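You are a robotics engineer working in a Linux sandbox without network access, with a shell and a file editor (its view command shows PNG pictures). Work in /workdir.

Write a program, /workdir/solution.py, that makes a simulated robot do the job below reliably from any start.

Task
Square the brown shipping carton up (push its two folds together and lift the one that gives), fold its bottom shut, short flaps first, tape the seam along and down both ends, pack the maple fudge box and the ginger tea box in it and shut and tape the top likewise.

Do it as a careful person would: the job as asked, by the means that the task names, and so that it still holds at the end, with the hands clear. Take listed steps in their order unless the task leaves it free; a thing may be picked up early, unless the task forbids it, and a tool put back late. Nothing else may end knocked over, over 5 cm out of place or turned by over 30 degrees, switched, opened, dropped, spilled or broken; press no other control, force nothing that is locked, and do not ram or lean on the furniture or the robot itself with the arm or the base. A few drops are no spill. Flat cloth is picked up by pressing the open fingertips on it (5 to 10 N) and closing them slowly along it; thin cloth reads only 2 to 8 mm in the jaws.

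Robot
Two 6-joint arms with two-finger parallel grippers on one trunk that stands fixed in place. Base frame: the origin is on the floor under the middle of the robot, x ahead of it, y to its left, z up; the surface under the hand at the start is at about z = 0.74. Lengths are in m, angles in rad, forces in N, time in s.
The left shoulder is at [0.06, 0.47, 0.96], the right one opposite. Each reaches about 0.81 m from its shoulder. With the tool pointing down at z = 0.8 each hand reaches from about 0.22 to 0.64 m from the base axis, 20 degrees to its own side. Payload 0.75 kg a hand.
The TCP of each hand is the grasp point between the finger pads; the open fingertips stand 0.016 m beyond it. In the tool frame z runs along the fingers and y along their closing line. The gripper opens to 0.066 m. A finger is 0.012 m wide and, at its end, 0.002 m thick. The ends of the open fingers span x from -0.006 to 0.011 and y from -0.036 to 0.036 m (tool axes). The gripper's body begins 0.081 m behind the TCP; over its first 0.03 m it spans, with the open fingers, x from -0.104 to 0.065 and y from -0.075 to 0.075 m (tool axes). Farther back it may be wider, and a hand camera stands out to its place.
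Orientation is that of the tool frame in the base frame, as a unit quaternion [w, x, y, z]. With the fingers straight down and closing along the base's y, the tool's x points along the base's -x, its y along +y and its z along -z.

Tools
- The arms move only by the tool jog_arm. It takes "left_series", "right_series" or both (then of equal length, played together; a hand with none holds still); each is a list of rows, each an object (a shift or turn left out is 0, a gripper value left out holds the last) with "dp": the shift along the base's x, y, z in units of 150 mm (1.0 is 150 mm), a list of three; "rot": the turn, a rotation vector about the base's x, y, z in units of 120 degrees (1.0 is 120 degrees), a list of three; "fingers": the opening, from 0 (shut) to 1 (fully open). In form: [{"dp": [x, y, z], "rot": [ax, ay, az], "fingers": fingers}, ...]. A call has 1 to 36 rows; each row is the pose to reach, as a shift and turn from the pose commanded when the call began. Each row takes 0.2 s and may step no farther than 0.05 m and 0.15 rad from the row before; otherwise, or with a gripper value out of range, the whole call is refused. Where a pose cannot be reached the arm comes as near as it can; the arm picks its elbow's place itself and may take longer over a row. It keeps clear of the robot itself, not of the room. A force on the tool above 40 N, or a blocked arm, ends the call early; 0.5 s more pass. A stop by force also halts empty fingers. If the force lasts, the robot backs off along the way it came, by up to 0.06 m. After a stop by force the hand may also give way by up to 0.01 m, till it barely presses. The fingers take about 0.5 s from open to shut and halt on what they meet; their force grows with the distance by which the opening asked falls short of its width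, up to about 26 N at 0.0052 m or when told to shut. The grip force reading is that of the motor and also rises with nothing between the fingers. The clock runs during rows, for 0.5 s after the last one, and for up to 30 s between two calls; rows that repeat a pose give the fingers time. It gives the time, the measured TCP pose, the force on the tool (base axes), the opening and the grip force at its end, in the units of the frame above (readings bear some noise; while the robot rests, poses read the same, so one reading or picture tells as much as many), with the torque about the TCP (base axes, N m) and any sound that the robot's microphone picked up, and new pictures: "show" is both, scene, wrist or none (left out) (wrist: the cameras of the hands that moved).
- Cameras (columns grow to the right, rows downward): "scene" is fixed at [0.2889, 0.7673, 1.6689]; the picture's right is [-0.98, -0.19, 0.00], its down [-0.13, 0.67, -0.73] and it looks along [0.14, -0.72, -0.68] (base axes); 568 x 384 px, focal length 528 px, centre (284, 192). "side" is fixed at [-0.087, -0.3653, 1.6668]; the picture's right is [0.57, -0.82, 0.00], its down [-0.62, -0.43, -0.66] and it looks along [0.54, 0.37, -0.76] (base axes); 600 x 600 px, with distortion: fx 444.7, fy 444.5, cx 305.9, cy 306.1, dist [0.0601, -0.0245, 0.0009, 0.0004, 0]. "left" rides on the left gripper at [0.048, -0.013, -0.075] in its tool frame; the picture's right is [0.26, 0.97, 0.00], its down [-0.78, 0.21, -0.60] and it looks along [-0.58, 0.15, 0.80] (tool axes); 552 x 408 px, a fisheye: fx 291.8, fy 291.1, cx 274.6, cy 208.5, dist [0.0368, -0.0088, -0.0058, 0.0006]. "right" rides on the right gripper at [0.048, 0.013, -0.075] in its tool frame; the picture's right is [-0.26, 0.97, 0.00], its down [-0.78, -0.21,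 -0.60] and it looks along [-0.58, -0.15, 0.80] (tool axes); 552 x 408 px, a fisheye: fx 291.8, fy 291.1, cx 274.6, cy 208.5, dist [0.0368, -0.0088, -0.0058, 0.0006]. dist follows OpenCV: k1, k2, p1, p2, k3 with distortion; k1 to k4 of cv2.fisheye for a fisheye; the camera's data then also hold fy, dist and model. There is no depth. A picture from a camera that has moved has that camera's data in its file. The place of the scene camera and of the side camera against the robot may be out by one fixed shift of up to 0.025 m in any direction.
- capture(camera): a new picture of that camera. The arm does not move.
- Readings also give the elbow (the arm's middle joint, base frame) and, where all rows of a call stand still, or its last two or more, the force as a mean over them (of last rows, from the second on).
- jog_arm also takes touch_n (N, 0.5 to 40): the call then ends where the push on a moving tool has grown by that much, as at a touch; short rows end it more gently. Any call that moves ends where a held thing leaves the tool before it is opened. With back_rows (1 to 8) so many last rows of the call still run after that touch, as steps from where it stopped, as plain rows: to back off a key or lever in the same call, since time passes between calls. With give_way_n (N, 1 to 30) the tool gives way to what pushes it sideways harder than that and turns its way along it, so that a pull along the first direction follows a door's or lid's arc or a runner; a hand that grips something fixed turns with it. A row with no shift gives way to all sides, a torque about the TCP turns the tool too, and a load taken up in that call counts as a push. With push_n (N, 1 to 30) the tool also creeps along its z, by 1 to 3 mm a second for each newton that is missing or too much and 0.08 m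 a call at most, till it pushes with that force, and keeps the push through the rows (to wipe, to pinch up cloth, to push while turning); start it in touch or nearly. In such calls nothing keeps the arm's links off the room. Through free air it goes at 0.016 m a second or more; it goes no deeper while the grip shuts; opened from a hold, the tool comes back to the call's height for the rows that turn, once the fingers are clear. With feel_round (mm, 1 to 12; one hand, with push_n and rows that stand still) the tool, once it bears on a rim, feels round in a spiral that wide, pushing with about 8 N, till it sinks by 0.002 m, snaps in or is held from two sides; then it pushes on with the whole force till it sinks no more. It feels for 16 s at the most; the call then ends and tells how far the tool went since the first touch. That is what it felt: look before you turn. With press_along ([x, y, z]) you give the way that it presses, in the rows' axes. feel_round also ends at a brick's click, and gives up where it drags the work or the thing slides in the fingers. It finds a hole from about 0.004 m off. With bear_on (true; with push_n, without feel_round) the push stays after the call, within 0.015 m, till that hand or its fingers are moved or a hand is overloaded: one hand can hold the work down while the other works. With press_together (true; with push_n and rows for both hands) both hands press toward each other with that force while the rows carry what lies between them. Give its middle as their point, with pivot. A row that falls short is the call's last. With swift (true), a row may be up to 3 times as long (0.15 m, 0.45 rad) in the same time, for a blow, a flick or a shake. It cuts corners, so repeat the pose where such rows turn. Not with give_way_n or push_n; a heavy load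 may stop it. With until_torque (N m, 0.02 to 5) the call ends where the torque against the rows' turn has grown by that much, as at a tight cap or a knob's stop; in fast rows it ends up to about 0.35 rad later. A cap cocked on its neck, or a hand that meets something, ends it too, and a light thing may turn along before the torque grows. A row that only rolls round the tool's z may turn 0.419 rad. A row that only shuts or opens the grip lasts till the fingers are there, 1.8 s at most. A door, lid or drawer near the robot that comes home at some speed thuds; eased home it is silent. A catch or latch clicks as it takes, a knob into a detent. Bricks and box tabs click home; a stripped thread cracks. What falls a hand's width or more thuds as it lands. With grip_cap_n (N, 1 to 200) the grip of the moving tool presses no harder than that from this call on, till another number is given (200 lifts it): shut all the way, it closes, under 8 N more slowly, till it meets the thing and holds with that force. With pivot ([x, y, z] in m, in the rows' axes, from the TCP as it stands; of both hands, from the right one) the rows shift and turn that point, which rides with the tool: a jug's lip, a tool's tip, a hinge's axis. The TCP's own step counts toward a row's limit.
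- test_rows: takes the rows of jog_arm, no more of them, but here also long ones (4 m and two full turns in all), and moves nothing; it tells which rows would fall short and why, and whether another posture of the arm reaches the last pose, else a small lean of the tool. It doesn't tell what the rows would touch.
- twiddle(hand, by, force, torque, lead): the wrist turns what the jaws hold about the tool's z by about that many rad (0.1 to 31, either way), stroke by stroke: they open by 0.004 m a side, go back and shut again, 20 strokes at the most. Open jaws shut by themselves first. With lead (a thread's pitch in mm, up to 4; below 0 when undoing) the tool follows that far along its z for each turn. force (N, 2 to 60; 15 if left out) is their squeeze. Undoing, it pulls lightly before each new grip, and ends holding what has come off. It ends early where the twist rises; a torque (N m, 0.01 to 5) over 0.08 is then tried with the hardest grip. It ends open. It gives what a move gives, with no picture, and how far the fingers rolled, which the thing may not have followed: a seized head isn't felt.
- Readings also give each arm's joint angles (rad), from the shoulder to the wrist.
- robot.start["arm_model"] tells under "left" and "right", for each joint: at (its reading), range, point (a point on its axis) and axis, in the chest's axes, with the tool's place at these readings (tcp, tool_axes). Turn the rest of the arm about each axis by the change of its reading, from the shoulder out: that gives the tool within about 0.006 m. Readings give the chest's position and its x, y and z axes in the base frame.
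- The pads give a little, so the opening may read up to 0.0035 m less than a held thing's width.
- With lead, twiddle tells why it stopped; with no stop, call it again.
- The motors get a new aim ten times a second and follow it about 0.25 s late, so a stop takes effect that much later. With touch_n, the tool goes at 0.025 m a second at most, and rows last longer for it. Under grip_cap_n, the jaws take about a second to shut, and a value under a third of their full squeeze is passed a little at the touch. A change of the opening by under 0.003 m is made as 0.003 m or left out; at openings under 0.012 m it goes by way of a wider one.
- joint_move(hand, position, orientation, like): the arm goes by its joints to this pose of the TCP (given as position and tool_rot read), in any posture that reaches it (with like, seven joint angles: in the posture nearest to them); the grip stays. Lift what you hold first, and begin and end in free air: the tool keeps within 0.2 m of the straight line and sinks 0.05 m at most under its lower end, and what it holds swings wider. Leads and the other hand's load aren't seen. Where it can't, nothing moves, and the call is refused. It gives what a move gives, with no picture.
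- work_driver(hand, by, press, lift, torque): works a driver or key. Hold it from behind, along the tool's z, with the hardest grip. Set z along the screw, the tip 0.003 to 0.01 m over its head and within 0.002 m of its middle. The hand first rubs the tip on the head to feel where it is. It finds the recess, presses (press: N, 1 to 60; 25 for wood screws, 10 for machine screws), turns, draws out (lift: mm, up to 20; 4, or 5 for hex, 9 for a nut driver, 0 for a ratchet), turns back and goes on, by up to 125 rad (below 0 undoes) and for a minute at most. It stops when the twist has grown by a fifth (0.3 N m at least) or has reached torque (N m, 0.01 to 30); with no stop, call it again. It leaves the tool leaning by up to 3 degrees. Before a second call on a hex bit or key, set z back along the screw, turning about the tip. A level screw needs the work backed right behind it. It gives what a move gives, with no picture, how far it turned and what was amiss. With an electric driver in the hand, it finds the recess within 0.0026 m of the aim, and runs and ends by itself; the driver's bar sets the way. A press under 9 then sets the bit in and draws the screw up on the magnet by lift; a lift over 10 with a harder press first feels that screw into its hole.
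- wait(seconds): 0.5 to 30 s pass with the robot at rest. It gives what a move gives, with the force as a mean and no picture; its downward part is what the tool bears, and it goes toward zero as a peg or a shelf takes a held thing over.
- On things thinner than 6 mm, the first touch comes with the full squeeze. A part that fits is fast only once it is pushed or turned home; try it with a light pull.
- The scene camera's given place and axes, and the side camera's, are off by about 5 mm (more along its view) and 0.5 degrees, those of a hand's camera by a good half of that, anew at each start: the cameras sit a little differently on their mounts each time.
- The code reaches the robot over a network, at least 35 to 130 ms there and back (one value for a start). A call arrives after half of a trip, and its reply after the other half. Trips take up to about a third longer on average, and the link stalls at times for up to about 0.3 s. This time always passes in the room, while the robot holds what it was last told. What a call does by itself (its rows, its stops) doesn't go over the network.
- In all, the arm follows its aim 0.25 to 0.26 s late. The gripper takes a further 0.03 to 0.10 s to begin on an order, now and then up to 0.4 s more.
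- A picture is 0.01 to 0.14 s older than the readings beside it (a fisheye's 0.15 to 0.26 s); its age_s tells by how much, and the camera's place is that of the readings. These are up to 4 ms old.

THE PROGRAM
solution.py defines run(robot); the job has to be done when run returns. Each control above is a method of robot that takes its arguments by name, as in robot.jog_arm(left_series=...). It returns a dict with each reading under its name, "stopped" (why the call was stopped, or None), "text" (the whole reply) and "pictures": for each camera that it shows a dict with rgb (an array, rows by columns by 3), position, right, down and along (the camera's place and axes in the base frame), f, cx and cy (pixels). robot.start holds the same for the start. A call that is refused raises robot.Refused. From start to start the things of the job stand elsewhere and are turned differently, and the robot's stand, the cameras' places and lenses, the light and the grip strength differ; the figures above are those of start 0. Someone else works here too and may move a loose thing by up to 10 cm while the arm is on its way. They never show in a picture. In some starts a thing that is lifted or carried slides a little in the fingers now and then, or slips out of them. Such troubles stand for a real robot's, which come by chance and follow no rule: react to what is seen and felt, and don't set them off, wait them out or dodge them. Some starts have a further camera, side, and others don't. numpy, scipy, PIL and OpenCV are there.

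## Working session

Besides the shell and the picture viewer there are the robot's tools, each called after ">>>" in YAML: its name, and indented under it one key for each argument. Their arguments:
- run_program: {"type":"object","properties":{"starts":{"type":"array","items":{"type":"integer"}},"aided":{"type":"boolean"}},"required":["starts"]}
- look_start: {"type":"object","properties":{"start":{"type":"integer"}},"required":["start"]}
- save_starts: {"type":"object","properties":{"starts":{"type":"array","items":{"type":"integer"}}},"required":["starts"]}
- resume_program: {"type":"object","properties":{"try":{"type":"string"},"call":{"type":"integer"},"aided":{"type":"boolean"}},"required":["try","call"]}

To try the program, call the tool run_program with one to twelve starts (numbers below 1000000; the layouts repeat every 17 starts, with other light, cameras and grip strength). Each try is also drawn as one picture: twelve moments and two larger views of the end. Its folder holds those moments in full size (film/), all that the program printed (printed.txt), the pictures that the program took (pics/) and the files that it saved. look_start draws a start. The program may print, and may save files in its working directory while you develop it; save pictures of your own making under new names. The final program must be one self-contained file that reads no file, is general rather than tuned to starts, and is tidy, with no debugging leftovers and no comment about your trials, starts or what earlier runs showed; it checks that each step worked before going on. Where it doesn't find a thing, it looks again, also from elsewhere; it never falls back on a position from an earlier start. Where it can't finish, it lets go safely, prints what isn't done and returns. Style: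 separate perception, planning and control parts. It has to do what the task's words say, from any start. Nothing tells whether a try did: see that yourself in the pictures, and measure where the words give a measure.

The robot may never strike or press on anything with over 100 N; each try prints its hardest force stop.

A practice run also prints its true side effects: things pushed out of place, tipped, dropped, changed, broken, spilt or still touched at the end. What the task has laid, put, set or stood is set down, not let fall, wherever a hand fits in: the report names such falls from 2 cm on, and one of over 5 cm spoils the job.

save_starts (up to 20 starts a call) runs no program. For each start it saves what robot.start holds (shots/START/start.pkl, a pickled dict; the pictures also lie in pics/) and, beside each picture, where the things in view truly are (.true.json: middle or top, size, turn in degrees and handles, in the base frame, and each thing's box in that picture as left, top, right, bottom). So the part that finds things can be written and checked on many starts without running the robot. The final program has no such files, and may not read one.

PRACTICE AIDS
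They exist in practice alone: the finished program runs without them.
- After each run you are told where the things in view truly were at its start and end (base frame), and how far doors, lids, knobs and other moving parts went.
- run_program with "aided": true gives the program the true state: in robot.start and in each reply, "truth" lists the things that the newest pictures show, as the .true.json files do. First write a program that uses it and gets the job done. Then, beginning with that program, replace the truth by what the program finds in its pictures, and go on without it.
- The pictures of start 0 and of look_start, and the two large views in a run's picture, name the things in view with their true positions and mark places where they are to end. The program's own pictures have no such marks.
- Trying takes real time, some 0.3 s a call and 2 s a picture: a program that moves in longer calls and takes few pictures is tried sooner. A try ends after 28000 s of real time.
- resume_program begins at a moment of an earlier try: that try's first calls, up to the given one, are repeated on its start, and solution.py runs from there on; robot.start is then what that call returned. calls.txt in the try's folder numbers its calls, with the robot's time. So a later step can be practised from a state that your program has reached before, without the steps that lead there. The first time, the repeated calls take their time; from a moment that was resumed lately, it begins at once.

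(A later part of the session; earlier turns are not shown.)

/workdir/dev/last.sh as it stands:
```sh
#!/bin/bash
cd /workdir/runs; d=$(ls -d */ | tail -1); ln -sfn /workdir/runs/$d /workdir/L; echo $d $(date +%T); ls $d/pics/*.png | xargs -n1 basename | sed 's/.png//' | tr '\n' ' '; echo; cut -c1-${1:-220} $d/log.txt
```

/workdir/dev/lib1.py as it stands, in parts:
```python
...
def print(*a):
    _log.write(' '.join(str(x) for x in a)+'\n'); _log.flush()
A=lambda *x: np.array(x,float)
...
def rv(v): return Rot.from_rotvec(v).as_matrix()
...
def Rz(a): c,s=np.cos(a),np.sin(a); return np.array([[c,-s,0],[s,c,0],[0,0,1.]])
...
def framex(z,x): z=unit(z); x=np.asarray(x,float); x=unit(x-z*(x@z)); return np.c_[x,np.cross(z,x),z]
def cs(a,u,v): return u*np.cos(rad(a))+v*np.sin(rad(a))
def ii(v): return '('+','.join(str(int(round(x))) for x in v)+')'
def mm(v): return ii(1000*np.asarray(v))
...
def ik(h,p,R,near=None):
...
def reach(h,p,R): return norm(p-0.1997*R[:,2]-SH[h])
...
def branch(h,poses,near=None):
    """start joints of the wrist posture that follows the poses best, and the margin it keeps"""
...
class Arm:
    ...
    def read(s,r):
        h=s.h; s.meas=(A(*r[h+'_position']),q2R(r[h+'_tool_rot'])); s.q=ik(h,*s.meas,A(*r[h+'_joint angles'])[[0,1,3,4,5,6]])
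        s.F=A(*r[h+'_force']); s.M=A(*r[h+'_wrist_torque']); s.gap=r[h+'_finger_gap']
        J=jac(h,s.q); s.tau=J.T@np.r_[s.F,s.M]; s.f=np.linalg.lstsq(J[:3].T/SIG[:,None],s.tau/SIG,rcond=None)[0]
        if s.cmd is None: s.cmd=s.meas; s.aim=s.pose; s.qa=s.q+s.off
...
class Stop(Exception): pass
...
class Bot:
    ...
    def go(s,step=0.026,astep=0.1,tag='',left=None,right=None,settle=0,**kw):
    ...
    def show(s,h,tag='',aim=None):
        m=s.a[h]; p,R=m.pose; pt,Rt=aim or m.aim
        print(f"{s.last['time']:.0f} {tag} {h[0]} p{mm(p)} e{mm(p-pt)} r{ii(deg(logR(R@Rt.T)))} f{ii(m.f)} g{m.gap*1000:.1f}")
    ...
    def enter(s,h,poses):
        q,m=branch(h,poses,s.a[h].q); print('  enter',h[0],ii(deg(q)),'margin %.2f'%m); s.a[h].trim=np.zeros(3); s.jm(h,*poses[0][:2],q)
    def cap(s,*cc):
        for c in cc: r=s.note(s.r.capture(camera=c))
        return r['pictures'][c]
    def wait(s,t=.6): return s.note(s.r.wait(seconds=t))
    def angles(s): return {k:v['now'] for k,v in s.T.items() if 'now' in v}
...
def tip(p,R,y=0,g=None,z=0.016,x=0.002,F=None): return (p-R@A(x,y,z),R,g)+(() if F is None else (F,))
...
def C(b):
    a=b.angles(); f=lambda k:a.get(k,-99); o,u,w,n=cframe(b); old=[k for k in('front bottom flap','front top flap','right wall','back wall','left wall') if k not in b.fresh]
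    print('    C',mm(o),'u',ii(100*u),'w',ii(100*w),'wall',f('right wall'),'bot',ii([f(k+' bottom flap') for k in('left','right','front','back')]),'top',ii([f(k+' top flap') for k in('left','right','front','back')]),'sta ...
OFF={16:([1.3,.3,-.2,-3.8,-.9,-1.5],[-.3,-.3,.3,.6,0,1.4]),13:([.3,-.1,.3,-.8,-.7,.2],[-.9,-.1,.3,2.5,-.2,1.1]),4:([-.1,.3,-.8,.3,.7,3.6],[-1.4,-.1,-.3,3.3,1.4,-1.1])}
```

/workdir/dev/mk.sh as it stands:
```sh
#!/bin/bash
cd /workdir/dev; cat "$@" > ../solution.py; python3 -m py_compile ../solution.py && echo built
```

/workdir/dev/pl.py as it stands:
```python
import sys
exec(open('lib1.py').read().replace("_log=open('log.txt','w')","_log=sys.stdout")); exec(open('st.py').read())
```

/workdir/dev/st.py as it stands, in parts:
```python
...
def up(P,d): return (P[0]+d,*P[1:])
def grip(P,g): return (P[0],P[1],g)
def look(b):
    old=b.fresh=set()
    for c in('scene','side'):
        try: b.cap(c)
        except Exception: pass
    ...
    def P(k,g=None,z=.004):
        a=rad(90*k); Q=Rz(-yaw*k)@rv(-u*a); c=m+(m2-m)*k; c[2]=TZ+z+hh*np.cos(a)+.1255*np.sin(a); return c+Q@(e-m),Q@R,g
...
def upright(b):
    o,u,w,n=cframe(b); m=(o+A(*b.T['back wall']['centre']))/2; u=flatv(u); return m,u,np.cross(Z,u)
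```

>>> resume_program:
  try: "026_start4"
  call: 94
  aided: true

```text
start 4: the program ran to its end; ended at 387 s after 16 calls; force stops 0; side effects: parcel tray was pushed out of place; parcel back bottom is still touched; parcel front bottom is still touched; picture: runs/028_start4/film.png
truly, at the start (base frame, m): brown shipping carton middle [0.447, -0.125, 0.742], turned -91.0 degrees; maple fudge box middle [0.535, 0.16, 0.78], turned -136.0 degrees; brown shipping carton inside top [0.403, -0.124, 0.818], turned -91.0 degrees; ginger tea box middle [0.454, 0.244, 0.779], turned -136.0 degrees; treat tray middle [0.492, 0.204, 0.745], turned -136.0 degrees; brown shipping carton back bottom flap middle [0.355, -0.273, 0.751], turned to 0.0 degrees (shut 90.0, open 0.0); brown shipping carton front bottom flap middle [0.359, -0.123, 0.742], turned to 0.0 degrees (shut 90.0, open 0.0); brown shipping carton left bottom flap middle [0.363, -0.088, 0.748], turned to 0.0 degrees (shut 90.0, open 0.0); brown shipping carton right bottom flap middle [0.358, -0.308, 0.744], turned to -0.0 degrees (shut 90.0, open 0.0); brown shipping carton back wall middle [0.444, -0.275, 0.751], turned to 178.0 degrees (shut 90.0, open 0.0); brown shipping carton left wall middle [0.448, -0.09, 0.748], turned to 2.0 degrees (shut 90.0, open 0.0); brown shipping carton right wall middle [0.443, -0.311, 0.744], turned to 2.0 degrees (shut 90.0, open 0.0); brown shipping carton left top flap middle [0.533, -0.092, 0.748], turned to 0.0 degrees (shut 90.0, open 0.0); brown shipping carton back top flap middle [0.532, -0.277, 0.751], turned to 0.0 degrees (shut 90.0, open 0.0); brown shipping carton front top flap middle [0.536, -0.128, 0.742], turned to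 0.0 degrees (shut 90.0, open 0.0); brown shipping carton right top flap middle [0.528, -0.312, 0.744], turned to -0.0 degrees (shut 90.0, open 0.0)
truly, at the end (base frame, m): brown shipping carton middle [0.346, -0.022, 0.866], turned -107.0 degrees; maple fudge box middle [0.527, 0.33, 0.78], turned -140.0 degrees; brown shipping carton inside top [0.419, -0.044, 0.911], turned -107.0 degrees; ginger tea box middle [0.452, 0.419, 0.779], turned -140.0 degrees; brown shipping carton front bottom flap middle [0.347, -0.023, 0.955], turned to 2.7 degrees (shut 90.0, open 0.0); brown shipping carton back bottom flap middle [0.491, -0.061, 0.955], turned to 3.9 degrees (shut 90.0, open 0.0); brown shipping carton back wall middle [0.494, -0.062, 0.866], turned to 88.4 degrees (shut 90.0, open 0.0); brown shipping carton right bottom flap middle [0.397, -0.114, 0.924], turned to 73.1 degrees (shut 90.0, open 0.0); brown shipping carton left bottom flap middle [0.442, 0.029, 0.922], turned to 76.0 degrees (shut 90.0, open 0.0); brown shipping carton right wall middle [0.388, -0.149, 0.866], turned to 91.6 degrees (shut 90.0, open 0.0); brown shipping carton left wall middle [0.452, 0.065, 0.866], turned to 91.6 degrees (shut 90.0, open 0.0); brown shipping carton front top flap middle [0.346, -0.022, 0.778], turned to 0.8 degrees (shut 90.0, open 0.0); brown shipping carton back top flap middle [0.494, -0.062, 0.778], turned to -0.3 degrees (shut 90.0, open 0.0); brown shipping carton right top flap middle [0.388, -0.149, 0.782], turned to 0.0 degrees (shut 90.0, open 0.0); brown shipping carton left top flap middle [0.452, 0.065, 0.782], turned to -0.0 degrees (shut 90.0, open 0.0); carton leaflet middle [0.777, -0.246, 0.873], turned -91.0 degrees
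truly, parts that move: brown shipping carton back bottom flap turns from 90 (shut) to 0 (open) degrees: 0 at the start, -1.3 to 13.4 on the way, 3.9 at the end; brown shipping carton front bottom flap turns from 90 (shut) to 0 (open) degrees: 0 at the start, -1.5 to 13.4 on the way, 2.7 at the end; brown shipping carton left bottom flap turns from 90 (shut) to 0 (open) degrees: 0 at the start, 0 to 77.6 on the way, 76 at the end; brown shipping carton right bottom flap turns from 90 (shut) to 0 (open) degrees: -0 at the start, -0 to 77.7 on the way, 73.1 at the end; brown shipping carton back wall turns from 90 (shut) to 0 (open) degrees: 178 at the start, 88.4 to 178 on the way, 88.4 at the end; brown shipping carton left wall turns from 90 (shut) to 0 (open) degrees: 2 at the start, 2 to 91.6 on the way, 91.6 at the end; brown shipping carton right wall turns from 90 (shut) to 0 (open) degrees: 2 at the start, 2 to 91.6 on the way, 91.6 at the end; brown shipping carton left top flap turns from 90 (shut) to 0 (open) degrees: 0 at the start, 0 to 0 on the way, -0 at the end
```

```bash
/workdir/dev/last.sh
```

```text
028_start4/ 13:41:55
131_scene 132_side 142_scene 145_scene 146_side 
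  enter l (54,17,84,35,46,127) margin 0.62
  enter r (31,38,50,40,70,115) margin 0.56
367  l p(345,-26,982) e(-2,1,-4) r(1,0,0) f(-7,7,0) g0.0
367  r p(497,-66,986) e(13,-14,0) r(0,-1,-2) f(9,-1,1) g0.0
    C (346,-33,866) u (-21,-98,0) w (0,0,-100) wall 90.0 bot (74,73,9,10) top (0,0,0,1) 
368  l p(352,-29,982) e(-8,-1,-1) r(0,1,-1) f(-11,11,5) g0.0
368  r p(496,-77,987) e(25,-25,3) r(0,-2,-3) f(12,-5,4) g0.0
    C (350,-34,866) u (-29,-96,0) w (0,0,-100) wall 89.9 bot (74,74,10,10) top (0,0,0,1) 
370  l p(361,-34,982) e(-16,-6,8) r(0,-1,-3) f(-20,19,16) g0.0
370  r p(499,-91,987) e(45,-39,13) r(1,-3,-5) f(18,-7,11) g0.0
    C (357,-37,866) u (-36,-93,0) w (0,0,-100) wall 89.9 bot (74,74,10,10) top (0,0,0,1) 
    C (357,-37,866) u (-36,-93,0) w (0,0,-100) wall 89.9 bot (78,78,13,13) top (0,0,0,1) 
387  l p(337,-25,983) e(2,2,-3) r(0,0,0) f(2,-4,0) g0.0
387  r p(501,-60,985) e(5,-7,-1) r(0,0,0) f(-3,-3,1) g0.0
    C (346,-22,866) u (-29,-96,0) w (0,0,-100) wall 91.6 bot (76,73,3,4) top (0,0,1,0) 
calls 110
```

```bash
cd /workdir/dev
cat >> st.py <<'EOF'
def onflap(m,d,half,hz,a,r,side,tq):
    """point on the outer face of the flap hinged at m+half*d, and the force it gives"""
    n=cs(a-90,Z,-d); return m+hz*Z+half*d+r*cs(a,Z,-d)+.002*n+side,n*tq/r*np.clip(a/50,0,1)
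def touch(pF,R,g=0,y=0):
    """pose whose fingertip corner nearest to the surface lies on it"""
    p,F=pF; n=R.T@F; n=n/max(norm(n),1e-9) ; return tip(p,R,y=y-.002*np.tanh(5*n[1]),g=g,x=-.005*np.tanh(5*n[0]),F=F)
def free(P): return (*P[:3],np.zeros(3))
def shut(b):
    m,u,f=upright(b)
    RL=framex(cs(45,cs(25,u,f),-Z),-cs(115,u,f)); RH=framex(cs(75,-u,-Z),-f); RR=framex(cs(50,-u,-Z),-f)
    yr=.034*np.sign(RH[:,1]@u)
    Ls=lambda a:touch(onflap(m,-u,.112,.047,a,.058-.012*max(a,0)/90,.018*f,.3),RL)
    Rs=lambda a:touch(onflap(m,u,.112,.047,a,.058+.008*max(a,0)/90,.018*f,.3),RH,1,yr)
    hold=tip(m+.018*f+.0226*u+(.0488-.018-.002)*Z,RH,yr,1,x=0,F=8*Z-2*u)
    Lf=lambda a:touch(onflap(m,-f,.0765,.0505,a,.06,-.04*u,.42),RL)
    Rb=lambda a:touch(onflap(m,f,.0765,.0505,a,.06,.03*u,.42),RR)
    b.enter('left',[up(Ls(-20),.05*Z),Ls(0),Ls(90),Lf(-20),Lf(90)]); b.enter('right',[up(Rs(-20),.05*Z),Rs(0),hold,Rb(-20),Rb(90)])
    b.go(left=[up(Ls(-20),.05*Z)]*2+[Ls(-20)],right=[up(Rs(-20),.05*Z)]*2+[Rs(-20)],step=.015,settle=2); b.quiet=False
    for L in([0,15,30,45],[60,75,88]): b.go(left=[Ls(a) for a in L],right=[Rs(a) for a in L],step=.007); C(b)
    b.go(left=Ls(93),right=hold,step=.004,settle=1); C(b)
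    b.go(left=[free(up(Ls(93),.02*Z-.01*u)),free(up(Ls(93),.11*Z-.03*u))],step=.015); C(b); b.show('right'); b.cap('scene'); print('calls',b.n)
    b.go(left=[up(Lf(-20),.05*Z),Lf(-20)],settle=1)
    for L in([0,15,30,45],[60,75,89]):
        b.go(left=[Lf(a) for a in L],step=.007); C(b); b.show('right')
        if L[-1]-b.angles()['front bottom flap']>25: raise Stop()
    b.cap('scene'); b.go(right=[free(up(hold,.03*Z)),free(up(hold,.13*Z+.02*u)),up(Rb(-20),.05*Z),Rb(-20)],step=.015,settle=1); C(b)
    for L in([0,15,30,45],[60,75,89]): b.go(right=[Rb(a) for a in L],step=.007); C(b); b.show('left')
    b.wait(15); b.cap('scene'); C(b)
    b.go(left=[free(Lf(a)) for a in(65,40)]+[free(up(Lf(40),.06*Z))],right=[free(Rb(a)) for a in(65,40)]+[free(up(Rb(40),.06*Z))],step=.01); look(b); C(b); print('calls',b.n)
EOF
cat > e17.py <<'EOF'
def main(robot):
    b=Bot(robot,OFF[4],('025_start4',60)); b.quiet=True; look(b); shut(b)
EOF
./mk.sh lib1.py st.py e17.py
```

```text
built
```

>>> resume_program:
  try: "025_start4"
  call: 60
  aided: true

```text
start 4: the program ran to its end; ended at 152 s after 15 calls; force stops 0; side effects: parcel tray was pushed out of place; parcel left bottom is still touched; parcel front bottom is still touched; parcel right bottom is still touched; picture: runs/029_start4/film.png
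truly, at the start (base frame, m): brown shipping carton middle [0.447, -0.125, 0.742], turned -91.0 degrees; maple fudge box middle [0.535, 0.16, 0.78], turned -136.0 degrees; brown shipping carton inside top [0.403, -0.124, 0.818], turned -91.0 degrees; ginger tea box middle [0.454, 0.244, 0.779], turned -136.0 degrees; treat tray middle [0.492, 0.204, 0.745], turned -136.0 degrees; brown shipping carton back bottom flap middle [0.355, -0.273, 0.751], turned to 0.0 degrees (shut 90.0, open 0.0); brown shipping carton front bottom flap middle [0.359, -0.123, 0.742], turned to 0.0 degrees (shut 90.0, open 0.0); brown shipping carton left bottom flap middle [0.363, -0.088, 0.748], turned to 0.0 degrees (shut 90.0, open 0.0); brown shipping carton right bottom flap middle [0.358, -0.308, 0.744], turned to -0.0 degrees (shut 90.0, open 0.0); brown shipping carton back wall middle [0.444, -0.275, 0.751], turned to 178.0 degrees (shut 90.0, open 0.0); brown shipping carton left wall middle [0.448, -0.09, 0.748], turned to 2.0 degrees (shut 90.0, open 0.0); brown shipping carton right wall middle [0.443, -0.311, 0.744], turned to 2.0 degrees (shut 90.0, open 0.0); brown shipping carton left top flap middle [0.533, -0.092, 0.748], turned to 0.0 degrees (shut 90.0, open 0.0); brown shipping carton back top flap middle [0.532, -0.277, 0.751], turned to 0.0 degrees (shut 90.0, open 0.0); brown shipping carton front top flap middle [0.536, -0.128, 0.742], turned to 0.0 degrees (shut 90.0, open 0.0); brown shipping carton right top flap middle [0.528, -0.312, 0.744], turned to -0.0 degrees (shut 90.0, open 0.0)
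truly, at the end (base frame, m): brown shipping carton middle [0.378, -0.034, 0.866], turned -106.0 degrees; maple fudge box middle [0.527, 0.33, 0.78], turned -140.0 degrees; brown shipping carton inside top [0.452, -0.056, 0.911], turned -106.0 degrees; ginger tea box middle [0.452, 0.419, 0.779], turned -140.0 degrees; brown shipping carton front bottom flap middle [0.381, -0.035, 0.955], turned to 4.8 degrees (shut 90.0, open 0.0); brown shipping carton left bottom flap middle [0.475, 0.018, 0.908], turned to 98.6 degrees (shut 90.0, open 0.0); brown shipping carton right bottom flap middle [0.431, -0.123, 0.911], turned to 92.9 degrees (shut 90.0, open 0.0); brown shipping carton back bottom flap middle [0.528, -0.071, 0.955], turned to -0.0 degrees (shut 90.0, open 0.0); brown shipping carton back wall middle [0.528, -0.071, 0.866], turned to 87.6 degrees (shut 90.0, open 0.0); brown shipping carton left wall middle [0.484, 0.055, 0.866], turned to 92.4 degrees (shut 90.0, open 0.0); brown shipping carton right wall middle [0.422, -0.16, 0.866], turned to 92.4 degrees (shut 90.0, open 0.0); brown shipping carton front top flap middle [0.379, -0.034, 0.778], turned to 0.6 degrees (shut 90.0, open 0.0); brown shipping carton back top flap middle [0.527, -0.071, 0.778], turned to 1.0 degrees (shut 90.0, open 0.0); brown shipping carton left top flap middle [0.484, 0.055, 0.782], turned to -0.0 degrees (shut 90.0, open 0.0); brown shipping carton right top flap middle [0.422, -0.16, 0.782], turned to 0.0 degrees (shut 90.0, open 0.0); carton leaflet middle [0.777, -0.246, 0.873], turned -91.0 degrees
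truly, parts that move: brown shipping carton back bottom flap turns from 90 (shut) to 0 (open) degrees: 0 at the start, -5.6 to 0 on the way, -0 at the end; brown shipping carton front bottom flap turns from 90 (shut) to 0 (open) degrees: 0 at the start, 0 to 4.8 on the way, 4.8 at the end; brown shipping carton left bottom flap turns from 90 (shut) to 0 (open) degrees: 0 at the start, 0 to 108.1 on the way, 98.6 at the end; brown shipping carton right bottom flap turns from 90 (shut) to 0 (open) degrees: -0 at the start, -0 to 109.2 on the way, 92.9 at the end; brown shipping carton back wall turns from 90 (shut) to 0 (open) degrees: 178 at the start, 85.1 to 178 on the way, 87.6 at the end; brown shipping carton left wall turns from 90 (shut) to 0 (open) degrees: 2 at the start, 2 to 94.9 on the way, 92.4 at the end; brown shipping carton right wall turns from 90 (shut) to 0 (open) degrees: 2 at the start, 2 to 94.9 on the way, 92.4 at the end; brown shipping carton left top flap turns from 90 (shut) to 0 (open) degrees: 0 at the start, 0 to 0 on the way, -0 at the end
```

```bash
/workdir/dev/last.sh
```

```text
029_start4/ 13:44:22
083_side 084_scene 085_side 097_scene 
  enter l (37,9,96,33,39,42) margin 0.26
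  enter r (36,22,64,12,85,36) margin 0.50
138  l p(445,53,959) e(5,3,-4) r(1,0,0) f(-2,6,4) g0.0
138  r p(441,-82,978) e(1,-2,-4) r(-1,0,0) f(-2,-7,2) g66.1
    C (345,-38,866) u (-1,-100,0) w (0,0,-100) wall 89.6 bot (46,46,0,0) top (0,0,2,0) 
140  l p(438,39,920) e(1,2,-10) r(1,0,0) f(2,0,5) g0.0
140  r p(443,-61,931) e(3,-7,-11) r(-1,1,-1) f(-1,-3,2) g66.1
    C (344,-36,866) u (1,-100,0) w (0,0,-100) wall 88.5 bot (101,98,0,0) top (0,0,3,-1) 
144  l p(434,38,922) e(-2,1,-4) r(2,1,0) f(1,0,-2) g0.0
144  r p(440,-35,913) e(0,-3,-7) r(-2,1,0) f(-2,-3,2) g65.7
    C (342,-36,866) u (0,-100,0) w (0,0,-100) wall 88.8 bot (98,101,0,0) top (0,0,3,-1) 
146  l p(438,66,1045) e(1,-1,9) r(0,0,0) f(1,-1,-2) g0.0
    C (342,-36,866) u (0,-100,0) w (0,0,-100) wall 88.8 bot (98,100,0,0) top (0,0,3,-1) 
146  r p(440,-35,913) e(0,-3,-6) r(-2,1,0) f(-2,-2,2) g65.7
calls 72
149  l p(319,13,985) e(0,-1,1) r(0,0,0) f(-1,-1,0) g0.0
152  l p(386,17,966) e(8,7,-8) r(1,1,1) f(-5,3,0) g0.0
    C (378,-34,866) u (-28,-96,0) w (0,0,-100) wall 92.4 bot (99,93,5,0) top (0,0,1,1) 
152  r p(446,-38,914) e(5,-6,-6) r(-2,1,-1) f(1,-2,1) g65.7
STOP 
```

```bash
cd /workdir/dev; python3 - <<'EOF'
s=open('st.py').read()
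i=s.index("    b.go(left=[up(Lf(-20),.05*Z),Lf(-20)],settle=1)")
s=s[:i]+'''    longs(b)
def turn(P,c,w): Q=rv(w); return (c+Q@(P[0]-c),Q@P[1],*P[2:])
def longs(b):
    m,u,f=upright(b); H=m+.0505*Z-.0765*f; R=framex(cs(25,u,-Z),Z); RR=framex(cs(50,-u,-Z),-f)
    Lf=lambda a,g=None,d=0:turn((H+.058*Z-.094*u-d*R[:,2],R,g),H,-np.cross(f,Z)*rad(a))
    Rb=lambda a:touch(onflap(m,f,.0765,.0505,a,.06,-.02*u,.2),RR)
    b.enter('left',[Lf(0,.4,.07),Lf(0),Lf(80)]); b.go(left=[Lf(0,.4,.05)]*2,settle=1); b.go(left=[Lf(0)]+[Lf(0,0)]*3,step=.012); C(b)
    for L in([15,30,45],[60,70,80]): b.go(left=[Lf(a) for a in L],step=.007); C(b); b.show('right')
    b.cap('scene'); hold=b.R.aim+(1,)
    b.go(right=[free(up(hold,.03*Z)),free(up(hold,.13*Z+.02*u)),up(Rb(-20),.05*Z),Rb(-20)],step=.015,settle=1); C(b)
    for L in([0,15,30,45],[60,75,89]): b.go(right=[Rb(a) for a in L],step=.007); C(b); b.show('left')
    b.wait(8); b.cap('scene'); C(b)
    b.go(left=[Lf(60),Lf(45),Lf(45,.3),Lf(45,.3),Lf(45,.3,.06)],right=[free(Rb(a)) for a in(65,40)]+[free(up(Rb(40),.06*Z))],step=.01); look(b); C(b); print('calls',b.n)
'''
s=s.replace(".018*f,.3),RL)",".018*f,.13),RL)").replace(".018*f,.3),RH",".018*f,.13),RH").replace("F=8*Z-2*u","F=3.5*Z-u")
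open('st.py','w').write(s)
EOF
cat > e17.py <<'EOF'
def main(robot):
    b=Bot(robot,OFF[4],('029_start4',72)); look(b); longs(b); print(b.T['red tape gun'])
EOF
./mk.sh lib1.py st.py e17.py
```

```text
built
```

>>> resume_program:
  try: "029_start4"
  call: 72
  aided: true

```text
start 4: the program ran to its end; ended at 181 s after 18 calls; force stops 0; side effects: parcel tray was pushed out of place; picture: runs/030_start4/film.png
truly, at the start (base frame, m): brown shipping carton middle [0.447, -0.125, 0.742], turned -91.0 degrees; maple fudge box middle [0.535, 0.16, 0.78], turned -136.0 degrees; brown shipping carton inside top [0.403, -0.124, 0.818], turned -91.0 degrees; ginger tea box middle [0.454, 0.244, 0.779], turned -136.0 degrees; treat tray middle [0.492, 0.204, 0.745], turned -136.0 degrees; brown shipping carton back bottom flap middle [0.355, -0.273, 0.751], turned to 0.0 degrees (shut 90.0, open 0.0); brown shipping carton front bottom flap middle [0.359, -0.123, 0.742], turned to 0.0 degrees (shut 90.0, open 0.0); brown shipping carton left bottom flap middle [0.363, -0.088, 0.748], turned to 0.0 degrees (shut 90.0, open 0.0); brown shipping carton right bottom flap middle [0.358, -0.308, 0.744], turned to -0.0 degrees (shut 90.0, open 0.0); brown shipping carton back wall middle [0.444, -0.275, 0.751], turned to 178.0 degrees (shut 90.0, open 0.0); brown shipping carton left wall middle [0.448, -0.09, 0.748], turned to 2.0 degrees (shut 90.0, open 0.0); brown shipping carton right wall middle [0.443, -0.311, 0.744], turned to 2.0 degrees (shut 90.0, open 0.0); brown shipping carton left top flap middle [0.533, -0.092, 0.748], turned to 0.0 degrees (shut 90.0, open 0.0); brown shipping carton back top flap middle [0.532, -0.277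, 0.751], turned to 0.0 degrees (shut 90.0, open 0.0); brown shipping carton front top flap middle [0.536, -0.128, 0.742], turned to 0.0 degrees (shut 90.0, open 0.0); brown shipping carton right top flap middle [0.528, -0.312, 0.744], turned to -0.0 degrees (shut 90.0, open 0.0)
truly, at the end (base frame, m): brown shipping carton middle [0.339, -0.038, 0.866], turned -91.0 degrees; maple fudge box middle [0.527, 0.33, 0.78], turned -140.0 degrees; brown shipping carton inside top [0.416, -0.039, 0.911], turned -91.0 degrees; ginger tea box middle [0.452, 0.419, 0.779], turned -140.0 degrees; brown shipping carton back bottom flap middle [0.466, -0.042, 0.944], turned to 44.6 degrees (shut 90.0, open 0.0); brown shipping carton left bottom flap middle [0.417, 0.033, 0.915], turned to 87.1 degrees (shut 90.0, open 0.0); brown shipping carton left wall middle [0.418, 0.071, 0.866], turned to 89.1 degrees (shut 90.0, open 0.0); brown shipping carton front bottom flap middle [0.365, -0.039, 0.945], turned to 43.0 degrees (shut 90.0, open 0.0); brown shipping carton right bottom flap middle [0.416, -0.114, 0.915], turned to 87.3 degrees (shut 90.0, open 0.0); brown shipping carton back wall middle [0.493, -0.042, 0.866], turned to 90.9 degrees (shut 90.0, open 0.0); brown shipping carton left top flap middle [0.418, 0.071, 0.782], turned to -0.0 degrees (shut 90.0, open 0.0); brown shipping carton right wall middle [0.415, -0.152, 0.866], turned to 89.1 degrees (shut 90.0, open 0.0); brown shipping carton front top flap middle [0.34, -0.038, 0.778], turned to 1.5 degrees (shut 90.0, open 0.0); brown shipping carton back top flap middle [0.493, -0.042, 0.778], turned to 0.5 degrees (shut 90.0, open 0.0); brown shipping carton right top flap middle [0.415, -0.152, 0.782],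 turned to 0.0 degrees (shut 90.0, open 0.0); treat tray middle [0.487, 0.377, 0.745], turned -140.0 degrees
truly, parts that move: brown shipping carton back bottom flap turns from 90 (shut) to 0 (open) degrees: 0 at the start, 0 to 78.7 on the way, 44.6 at the end; brown shipping carton front bottom flap turns from 90 (shut) to 0 (open) degrees: 0 at the start, -0.4 to 75.8 on the way, 43 at the end; brown shipping carton left bottom flap turns from 90 (shut) to 0 (open) degrees: 0 at the start, 0 to 108.1 on the way, 87.1 at the end; brown shipping carton right bottom flap turns from 90 (shut) to 0 (open) degrees: -0 at the start, -0 to 109.2 on the way, 87.3 at the end; brown shipping carton back wall turns from 90 (shut) to 0 (open) degrees: 178 at the start, 90.3 to 178 on the way, 90.9 at the end; brown shipping carton left wall turns from 90 (shut) to 0 (open) degrees: 2 at the start, 2 to 89.7 on the way, 89.1 at the end; brown shipping carton right wall turns from 90 (shut) to 0 (open) degrees: 2 at the start, 2 to 89.7 on the way, 89.1 at the end; brown shipping carton left top flap turns from 90 (shut) to 0 (open) degrees: 0 at the start, 0 to 0 on the way, -0 at the end
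```

```bash
/workdir/dev/last.sh
```

```text
030_start4/ 13:46:20
099_scene 100_scene 101_side 109_scene 116_scene 118_scene 119_side 
  enter l (31,4,120,83,52,66) margin 0.45
148 jm l p(341,120,1003) e(-1,0,-2) r(1,0,0) f(3,-2,-1) g0.0
150  l p(342,102,995) e(-1,1,-1) r(0,-1,-1) f(-2,1,-1) g25.9
153  l p(342,56,975) e(0,0,0) r(0,0,0) f(-1,2,0) g2.3
    C (342,-36,866) u (1,-100,0) w (0,0,-100) wall 88.8 bot (98,100,0,0) top (0,0,1,0) 
155  l p(382,55,960) e(-1,-1,2) r(0,-2,-1) f(-4,2,2) g2.5
    C (344,-38,866) u (0,-100,0) w (0,0,-100) wall 89.6 bot (97,99,42,0) top (0,0,1,0) 
155  r p(441,-35,914) e(1,-3,-6) r(-2,1,-1) f(0,0,3) g65.9
157  l p(399,56,932) e(-1,0,5) r(-1,-2,-1) f(-5,4,7) g2.5
    C (343,-38,866) u (0,-100,0) w (0,0,-100) wall 89.3 bot (97,99,76,0) top (0,0,1,0) 
157  r p(441,-34,914) e(1,-2,-5) r(-2,1,-1) f(0,0,1) g65.7
  ! far right 0.6
162  r p(517,-28,988) e(0,0,3) r(0,0,0) f(5,4,-1) g0.0
    C (345,-38,866) u (1,-100,0) w (0,0,-100) wall 89.1 bot (89,89,76,0) top (0,0,1,1) 
165  r p(470,-35,983) e(10,-8,9) r(1,-1,-2) f(9,2,5) g0.0
    C (337,-40,866) u (-1,-100,0) w (0,0,-100) wall 89.1 bot (89,89,76,31) top (0,0,4,0) 
165  l p(394,53,932) e(-5,-3,5) r(-1,-2,-2) f(-8,5,6) g2.5
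168  r p(444,-31,943) e(8,-5,10) r(1,0,-1) f(5,2,5) g0.0
    C (338,-40,866) u (-1,-100,0) w (0,0,-100) wall 89.1 bot (89,89,76,78) top (0,0,3,0) 
168  l p(395,53,932) e(-5,-3,5) r(-1,-2,-2) f(-7,4,5) g2.5
    C (338,-40,866) u (-1,-100,0) w (0,0,-100) wall 89.1 bot (89,89,76,79) top (0,0,3,0) 
181  l p(401,113,973) e(0,2,-3) r(0,0,-1) f(4,-2,-3) g19.4
181  r p(462,-26,1043) e(-2,0,5) r(0,0,0) f(-1,0,-2) g0.0
    C (339,-38,866) u (-1,-100,0) w (0,0,-100) wall 89.1 bot (87,87,43,45) top (0,0,2,0) 
calls 90
{'name': 'red tape gun', 'centre': [0.457, -0.556, 0.769], 'size': [0.307, 0.125, 0.058], 'yaw': -12.0, 'tilt': 0, 'foot_top_z': [0.74, 0.798], 'handles': [[0.362, -0.554, 0.769]]}
```

```bash
cd /workdir/dev
cat >> st.py <<'EOF'
ROLLER=A(.1415,-.0505,0); GP=A(-.062,-.017,-.009); GR=framex(cs(70,X,-Z),-X)
def gun_at(c,d,lean,F=np.zeros(3)):
    gx=-cs(lean,Z,d); gy=-cs(lean,d,-Z); G=np.c_[gx,gy,np.cross(gx,gy)]; return c+G@(GP-ROLLER),G@GR,0,F-5*Z
def Gs(b):
    p,R=b.R.pose; G=R@GR.T; g=b.T['red tape gun']
    print('    G roller',mm(p+G@(ROLLER-GP)),'slip',mm(G.T@(A(*g['centre'])-p+G@GP)) if 'red tape gun' in b.fresh else '?',{k:v for k,v in b.T.items() if 'tape' in k and 'gun' not in k} or '')
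def take_gun(b,then):
    g=b.T['red tape gun']; c=A(*g['centre']); G=Rz(rad(g['yaw'])); P=(c+G@GP,G@GR,0,0*Z); e=c+G@A(0,-.05,-.029)
    path=[turn(P,e,G[:,0]*rad(a))[:3]+(-2*Z,) for a in(20,40,62)]+[up(turn(P,e,G[:,0]*rad(85)),.08*Z)[:3]+(-5*Z,),gun_at(A(c[0]+.03,c[1]+.05,.85),-G[:,0],20)]
    b.enter('right',[up(P,.09*Z),P]+path+then); b.go(right=[grip(up(P,.05*Z),.8)]*2,settle=2); b.go(right=[grip(P,.8)]+[P]*4,step=.012); Gs(b)
    b.go(right=path[:4],step=.012,astep=.07); look(b); Gs(b); b.go(right=path[4:]+then[:1]); look(b); Gs(b)
EOF
cat > e18.py <<'EOF'
def main(robot):
    b=Bot(robot,OFF[4],('030_start4',90)); m,u,f=upright(b); d=-u
    R=framex(cs(50,u,-Z),Z); Lp=lambda z,g,F:tip(m+(.0523+z)*Z-.085*u,R,g=g,x=-.005,F=F*Z)
    b.go(left=up(b.L.aim,.05*Z)); b.enter('left',[Lp(.1,1,0),Lp(0,1,0)]); b.go(left=[Lp(.07,1,0)]*2,settle=1); b.go(left=[Lp(.045,1,0),Lp(.02,1,10),Lp(0,.6,22)],step=.006,settle=1); look(b); C(b)
    E=m+.0523*Z+.114*u
    W=lambda x,z,lean=0,F=0*Z:gun_at(E+x*d+z*Z,d,lean,F)
    take_gun(b,[W(-.06,-.03),W(0,.012),W(.2,.012,-25)]); print('calls',b.n)
    b.go(right=W(-.025,-.05,-5),step=.01,settle=2); b.cap('right'); Gs(b)
    b.go(right=W(-.012,-.05,-5,-4*d),step=.003); Gs(b); C(b)
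    b.go(right=W(-.012,-.005,-5,-4*d),step=.005); b.cap('right','side'); Gs(b); C(b)
    b.go(right=[W(-.012*np.cos(a),.012*np.sin(a),-5,-4*np.cos(a)*d+8*np.sin(a)*Z) for a in rad(A(0,30,60,90))]+[W(.04,.012,-5,10*Z)],step=.004); b.cap('right','side'); Gs(b); C(b)
    b.go(right=W(.1,.012,-10,10*Z),step=.005); b.cap('right','left','scene','side'); Gs(b); C(b); print('calls',b.n)
EOF
./mk.sh lib1.py st.py e18.py
```

```text
built
```

>>> resume_program:
  try: "030_start4"
  call: 90
  aided: true

```text
start 4: the program ran to its end; ended at 199 s after 15 calls; force stops 0; side effects: parcel tray was pushed out of place; parcel back bottom is still touched; parcel front bottom is still touched; parcel gun is still touched; picture: runs/031_start4/film.png
truly, at the start (base frame, m): brown shipping carton middle [0.447, -0.125, 0.742], turned -91.0 degrees; maple fudge box middle [0.535, 0.16, 0.78], turned -136.0 degrees; brown shipping carton inside top [0.403, -0.124, 0.818], turned -91.0 degrees; ginger tea box middle [0.454, 0.244, 0.779], turned -136.0 degrees; treat tray middle [0.492, 0.204, 0.745], turned -136.0 degrees; brown shipping carton back bottom flap middle [0.355, -0.273, 0.751], turned to 0.0 degrees (shut 90.0, open 0.0); brown shipping carton front bottom flap middle [0.359, -0.123, 0.742], turned to 0.0 degrees (shut 90.0, open 0.0); brown shipping carton left bottom flap middle [0.363, -0.088, 0.748], turned to 0.0 degrees (shut 90.0, open 0.0); brown shipping carton right bottom flap middle [0.358, -0.308, 0.744], turned to -0.0 degrees (shut 90.0, open 0.0); brown shipping carton back wall middle [0.444, -0.275, 0.751], turned to 178.0 degrees (shut 90.0, open 0.0); brown shipping carton left wall middle [0.448, -0.09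, 0.748], turned to 2.0 degrees (shut 90.0, open 0.0); brown shipping carton right wall middle [0.443, -0.311, 0.744], turned to 2.0 degrees (shut 90.0, open 0.0); brown shipping carton left top flap middle [0.533, -0.092, 0.748], turned to 0.0 degrees (shut 90.0, open 0.0); brown shipping carton back top flap middle [0.532, -0.277, 0.751], turned to 0.0 degrees (shut 90.0, open 0.0); brown shipping carton front top flap middle [0.536, -0.128, 0.742], turned to 0.0 degrees (shut 90.0, open 0.0); brown shipping carton right top flap middle [0.528, -0.312, 0.744], turned to -0.0 degrees (shut 90.0, open 0.0)
truly, at the end (base frame, m): brown shipping carton middle [0.343, -0.038, 0.866], turned -91.0 degrees; maple fudge box middle [0.527, 0.33, 0.78], turned -140.0 degrees; brown shipping carton inside top [0.42, -0.04, 0.911], turned -91.0 degrees; ginger tea box middle [0.452, 0.419, 0.779], turned -140.0 degrees; brown shipping carton left bottom flap middle [0.421, 0.033, 0.913], turned to 90.0 degrees (shut 90.0, open 0.0); brown shipping carton left wall middle [0.422, 0.072, 0.866], turned to 89.5 degrees (shut 90.0, open 0.0); red tape gun middle [0.457, -0.556, 0.769], turned -12.0 degrees; brown shipping carton front bottom flap middle [0.381, -0.039, 0.917], turned to 90.3 degrees (shut 90.0, open 0.0); brown shipping carton back bottom flap middle [0.458, -0.041, 0.917], turned to 90.3 degrees (shut 90.0, open 0.0); brown shipping carton back wall middle [0.497, -0.042, 0.866], turned to 90.5 degrees (shut 90.0, open 0.0); brown shipping carton left top flap middle [0.422, 0.072, 0.781], turned to -0.0 degrees (shut 90.0, open 0.0); brown shipping carton right bottom flap middle [0.419, -0.114, 0.913], turned to 90.0 degrees (shut 90.0, open 0.0); brown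 shipping carton front top flap middle [0.342, -0.038, 0.778], turned to -1.1 degrees (shut 90.0, open 0.0); brown shipping carton right wall middle [0.418, -0.152, 0.866], turned to 89.5 degrees (shut 90.0, open 0.0); brown shipping carton right top flap middle [0.418, -0.152, 0.782], turned to 0.0 degrees (shut 90.0, open 0.0); treat tray middle [0.487, 0.377, 0.745], turned -140.0 degrees
truly, parts that move: brown shipping carton back bottom flap turns from 90 (shut) to 0 (open) degrees: 0 at the start, 0 to 90.3 on the way, 90.3 at the end; brown shipping carton front bottom flap turns from 90 (shut) to 0 (open) degrees: 0 at the start, -0.4 to 90.3 on the way, 90.3 at the end; brown shipping carton left bottom flap turns from 90 (shut) to 0 (open) degrees: 0 at the start, 0 to 97.9 on the way, 90 at the end; brown shipping carton right bottom flap turns from 90 (shut) to 0 (open) degrees: -0 at the start, -0 to 100.2 on the way, 90 at the end; brown shipping carton back wall turns from 90 (shut) to 0 (open) degrees: 178 at the start, 90.4 to 178 on the way, 90.5 at the end; brown shipping carton left wall turns from 90 (shut) to 0 (open) degrees: 2 at the start, 2 to 89.6 on the way, 89.5 at the end; brown shipping carton right wall turns from 90 (shut) to 0 (open) degrees: 2 at the start, 2 to 89.6 on the way, 89.5 at the end; brown shipping carton left top flap turns from 90 (shut) to 0 (open) degrees: 0 at the start, 0 to 0 on the way, -0 at the end
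```

```bash
/workdir/dev/last.sh
```

```text
031_start4/ 13:48:40
122_side 130_scene 131_side 138_scene 
182  l p(403,112,1023) e(1,1,-2) r(1,0,0) f(1,-1,-2) g19.4
  enter l (39,21,75,35,62,117) margin 0.75
184 jm l p(418,52,1034) e(1,1,0) r(0,0,0) f(1,-1,-1) g19.4
186  l p(418,52,1004) e(1,0,0) r(1,0,0) f(-2,1,0) g65.7
190  l p(419,53,933) e(1,2,-1) r(0,0,0) f(2,-1,26) g39.2
    C (344,-38,866) u (-2,-100,0) w (0,0,-100) wall 89.5 bot (90,90,90,90) top (0,0,-2,4) 
  enter r (-16,2,135,3,23,-7) margin -1.00
193 jm r p(393,-561,850) e(0,-1,0) r(0,0,0) f(2,0,-1) g0.0
195  r p(392,-560,810) e(-1,0,0) r(0,0,0) f(-1,1,1) g52.6
198  r p(394,-561,762) e(1,-1,2) r(0,0,0) f(-1,2,5) g21.6
    G roller (586,-636,772) slip (-1,1,-2) 
  !  right hand out of reach, : row 1 (row 1: the arm can't take that pose from this posture; short by 0.006 m and 0.052 rad)
199  r p(394,-561,762) e(12,48,-93) r(-83,17,0) f(-1,1,4) g21.6
STOP 
```

```bash
cd /workdir/dev; tail -5 ../L/calls.txt | cut -c1-250; cat > e19.py <<'EOF'
def main(robot):
    b=Bot(robot,OFF[4],('031_start4',104)); p,R=b.R.cmd; print(b.R.q,b.R.meas[0]-p)
    for ax in(X,-X,Y,Z):
        for a,n in((.02,1),(.05,1),(.07,1),(.14,1),(.02,15),(.07,8)):
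            r=robot.test_rows(right_series=[dict(rot=(ax*a*(i+1)/rad(120)).tolist()) for i in range(n)])
            print(ax,a,n,ik('right',p,rv(ax*a)@R,b.R.q)-ik('right',p,R,b.R.q),r['text'][:150])
EOF
./mk.sh lib1.py st.py e19.py
```

```text
101 194.6 s jog_arm
102 195.4 s jog_arm
103 198.4 s jog_arm
104 199.1 s jog_arm
105 199.2 s capture
built
```

>>> resume_program:
  try: "031_start4"
  call: 104

```text
start 4: the program ran to its end; ended at 200 s after 24 calls; force stops 0; side effects: parcel tray was pushed out of place; parcel back bottom is still touched; parcel front bottom is still touched; parcel gun is still touched; picture: runs/032_start4/film.png
truly, at the start (base frame, m): brown shipping carton middle [0.447, -0.125, 0.742], turned -91.0 degrees; maple fudge box middle [0.535, 0.16, 0.78], turned -136.0 degrees; brown shipping carton inside top [0.403, -0.124, 0.818], turned -91.0 degrees; ginger tea box middle [0.454, 0.244, 0.779], turned -136.0 degrees; treat tray middle [0.492, 0.204, 0.745], turned -136.0 degrees; brown shipping carton back bottom flap middle [0.355, -0.273, 0.751], turned to 0.0 degrees (shut 90.0, open 0.0); brown shipping carton front bottom flap middle [0.359, -0.123, 0.742], turned to 0.0 degrees (shut 90.0, open 0.0); brown shipping carton left bottom flap middle [0.363, -0.088, 0.748], turned to 0.0 degrees (shut 90.0, open 0.0); brown shipping carton right bottom flap middle [0.358, -0.308, 0.744], turned to -0.0 degrees (shut 90.0, open 0.0); brown shipping carton back wall middle [0.444, -0.275, 0.751], turned to 178.0 degrees (shut 90.0, open 0.0); brown shipping carton left wall middle [0.448, -0.09, 0.748], turned to 2.0 degrees (shut 90.0, open 0.0); brown shipping carton right wall middle [0.443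, -0.311, 0.744], turned to 2.0 degrees (shut 90.0, open 0.0); brown shipping carton left top flap middle [0.533, -0.092, 0.748], turned to 0.0 degrees (shut 90.0, open 0.0); brown shipping carton back top flap middle [0.532, -0.277, 0.751], turned to 0.0 degrees (shut 90.0, open 0.0); brown shipping carton front top flap middle [0.536, -0.128, 0.742], turned to 0.0 degrees (shut 90.0, open 0.0); brown shipping carton right top flap middle [0.528, -0.312, 0.744], turned to -0.0 degrees (shut 90.0, open 0.0)
truly, at the end (base frame, m): brown shipping carton middle [0.343, -0.038, 0.866], turned -91.0 degrees; maple fudge box middle [0.527, 0.33, 0.78], turned -140.0 degrees; brown shipping carton inside top [0.419, -0.04, 0.911], turned -91.0 degrees; ginger tea box middle [0.452, 0.419, 0.779], turned -140.0 degrees; brown shipping carton left bottom flap middle [0.421, 0.033, 0.913], turned to 90.0 degrees (shut 90.0, open 0.0); brown shipping carton left wall middle [0.421, 0.072, 0.866], turned to 89.5 degrees (shut 90.0, open 0.0); red tape gun middle [0.457, -0.556, 0.769], turned -12.0 degrees; brown shipping carton front bottom flap middle [0.381, -0.039, 0.917], turned to 90.3 degrees (shut 90.0, open 0.0); brown shipping carton back bottom flap middle [0.458, -0.041, 0.917], turned to 90.3 degrees (shut 90.0, open 0.0); brown shipping carton back wall middle [0.496, -0.042, 0.866], turned to 90.5 degrees (shut 90.0, open 0.0); brown shipping carton left top flap middle [0.421, 0.072, 0.781], turned to -0.0 degrees (shut 90.0, open 0.0); brown shipping carton right bottom flap middle [0.419, -0.114, 0.913], turned to 90.0 degrees (shut 90.0, open 0.0); brown shipping carton front top flap middle [0.342, -0.038, 0.778], turned to -1.0 degrees (shut 90.0, open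 0.0); brown shipping carton back top flap middle [0.494, -0.042, 0.778], turned to 3.3 degrees (shut 90.0, open 0.0); brown shipping carton right wall middle [0.418, -0.152, 0.866], turned to 89.5 degrees (shut 90.0, open 0.0); brown shipping carton right top flap middle [0.418, -0.152, 0.782], turned to 0.0 degrees (shut 90.0, open 0.0)
truly, parts that move: brown shipping carton back bottom flap turns from 90 (shut) to 0 (open) degrees: 0 at the start, 0 to 90.3 on the way, 90.3 at the end; brown shipping carton front bottom flap turns from 90 (shut) to 0 (open) degrees: 0 at the start, 0 to 90.3 on the way, 90.3 at the end; brown shipping carton left bottom flap turns from 90 (shut) to 0 (open) degrees: 0 at the start, 0 to 90 on the way, 90 at the end; brown shipping carton right bottom flap turns from 90 (shut) to 0 (open) degrees: -0 at the start, -0 to 90 on the way, 90 at the end; brown shipping carton back wall turns from 90 (shut) to 0 (open) degrees: 178 at the start, 90.5 to 178 on the way, 90.5 at the end; brown shipping carton left wall turns from 90 (shut) to 0 (open) degrees: 2 at the start, 2 to 89.5 on the way, 89.5 at the end; brown shipping carton right wall turns from 90 (shut) to 0 (open) degrees: 2 at the start, 2 to 89.5 on the way, 89.5 at the end; brown shipping carton left top flap turns from 90 (shut) to 0 (open) degrees: 0 at the start, 0 to 0 on the way, -0 at the end
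```

```bash
/workdir/dev/last.sh
```

```text
032_start4/ 13:49:52

[-0.2534  0.3371  2.3949  0.2829  0.0412 -0.3852] [-0.0001  0.0002  0.0003]
[1. 0. 0.] 0.02 1 [-0.013   0.0005 -0.0035  0.3387  0.0178 -0.3433] every row is in reach
[1. 0. 0.] 0.05 1 [-0.0325  0.0019 -0.0091  0.5588  0.0503 -0.5702] every row is in reach
[1. 0. 0.] 0.07 1 [-0.0453  0.0034 -0.0131  0.6312  0.0732 -0.647 ] every row is in reach
[1. 0. 0.] 0.14 1 [-0.0895  0.011  -0.0286  0.7407  0.1553 -0.7709] every row is in reach
[1. 0. 0.] 0.02 15 [-0.013   0.0005 -0.0035  0.3387  0.0178 -0.3433] every row is in reach
[1. 0. 0.] 0.07 8 [-0.0453  0.0034 -0.0131  0.6312  0.0732 -0.647 ] every row is in reach
[-1. -0. -0.] 0.02 1 [ 0.0131 -0.0001  0.0033 -0.6408 -0.0079  0.6455] every row is in reach
[-1. -0. -0.] 0.05 1 [ 0.0329  0.0003  0.0079 -1.4695  0.0088  1.4816] every row is in reach
[-1. -0. -0.] 0.07 1 [ 0.0461  0.0011  0.0107  1.4422 -0.1101 -1.4251] right hand would fall short: row 1 (row 1: the arm can't take that pose from this posture; short by 0.0 m and 0.07 rad; another posture of the arm re
[-1. -0. -0.] 0.14 1 [ 0.0927  0.0068  0.0189  1.1888 -0.1911 -1.1534] right hand would fall short: row 1 (row 1: the arm can't take that pose from this posture; short by 0.0 m and 0.14 rad; another posture of the arm re
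[-1. -0. -0.] 0.02 15 [ 0.0131 -0.0001  0.0033 -0.6408 -0.0079  0.6455] right hand would fall short: row 5 (row 5: the arm can't take that pose from this posture; short by 0.001 m and 0.052 rad; another posture of the ar
[-1. -0. -0.] 0.07 8 [ 0.0461  0.0011  0.0107  1.4422 -0.1101 -1.4251] right hand would fall short: row 1, 2, 3, 4, 5, 6, 7, 8 (row 1: the arm can't take that pose from this posture; short by 0.0 m and 0.07 rad; another 
[0. 1. 0.] 0.02 1 [ 0.0034  0.0008 -0.0132 -0.2105  0.0303  0.2118] every row is in reach
[0. 1. 0.] 0.05 1 [ 0.0083  0.003  -0.0334 -0.3166  0.0772  0.3198] every row is in reach
[0. 1. 0.] 0.07 1 [ 0.0115  0.005  -0.0471 -0.3494  0.1084  0.3537] every row is in reach
[0. 1. 0.] 0.14 1 [ 0.0222  0.0157 -0.0963 -0.3998  0.2163  0.4073] every row is in reach
[0. 1. 0.] 0.02 15 [ 0.0034  0.0008 -0.0132 -0.2105  0.0303  0.2118] every row is in reach
[0. 1. 0.] 0.07 8 [ 0.0115  0.005  -0.0471 -0.3494  0.1084  0.3537] every row is in reach
[0. 0. 1.] 0.02 1 [-0.0052  0.0001 -0.0002  0.1942  0.004  -0.2176] every row is in reach
[0. 0. 1.] 0.05 1 [-0.0131  0.0004 -0.0009  0.4108  0.0128 -0.4692] every row is in reach
[0. 0. 1.] 0.07 1 [-0.0183  0.0006 -0.0014  0.5122  0.0199 -0.5939] every row is in reach
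[0. 0. 1.] 0.14 1 [-0.0363  0.002  -0.0045  0.7046  0.0488 -0.8678] every row is in reach
[0. 0. 1.] 0.02 15 [-0.0052  0.0001 -0.0002  0.1942  0.004  -0.2176] every row is in reach
[0. 0. 1.] 0.07 8 [-0.0183  0.0006 -0.0014  0.5122  0.0199 -0.5939] every row is in reachls: cannot access '032_start4//pics/*.png': No such file or directory
basename: missing operand
Try 'basename --help' for more information.
```

```bash
cd /workdir/dev; sed -i 's/GR=framex(cs(70,X,-Z),-X)/GR=framex(cs(90,X,-Z),-X)/; s/GP=A(-.062,-.017,-.009)/GP=A(-.06,-.017,-.009)/' st.py; cat > k3.py <<'EOF'
exec(open('pl.py').read())
c=A(0.457, -0.556, 0.769); G=Rz(rad(-12)); P=(c+G@GP,G@GR,0,0*Z); e=c+G@A(0,-.05,-.029)
path=[turn(P,e,G[:,0]*rad(a))[:3]+(-2*Z,) for a in(20,40,62)]+[up(turn(P,e,G[:,0]*rad(85)),.08*Z)[:3]+(-5*Z,),gun_at(A(c[0]+.03,c[1]+.05,.85),-G[:,0],20)]
E=A(.416,-.154,.918); d=Y; W=lambda x,z,lean=0,F=0*Z:gun_at(E+x*d+z*Z,d,lean,F)
L=[P]+path+[W(-.06,-.03),W(0,.012),W(.2,.012,-25)]; q,m=branch('right',L); print(m)
for p in L: q=ik('right',*p[:2],q); print(mm(p[0]),ii(deg(q)),round(reach('right',*p[:2]),3))
EOF
python3 k3.py
```

```text
-1
(395,-560,760) (-15,24,122,0,34,-3) 0.347
(393,-569,770) (-27,26,119,28,44,-37) 0.359
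(390,-580,777) (-38,33,112,41,62,-55) 0.386
(387,-595,779) (-46,46,102,48,82,-64) 0.425
(384,-609,855) (-50,48,96,55,106,-61) 0.446
(452,-489,1051) (-31,21,103,79,106,34) 0.421
(425,-248,1090) (53,-5,131,67,-61,132) 0.306
(425,-188,1132) (60,-1,116,76,-63,119) 0.37
(425,-70,1098) (68,20,94,80,-70,141) 0.455
```

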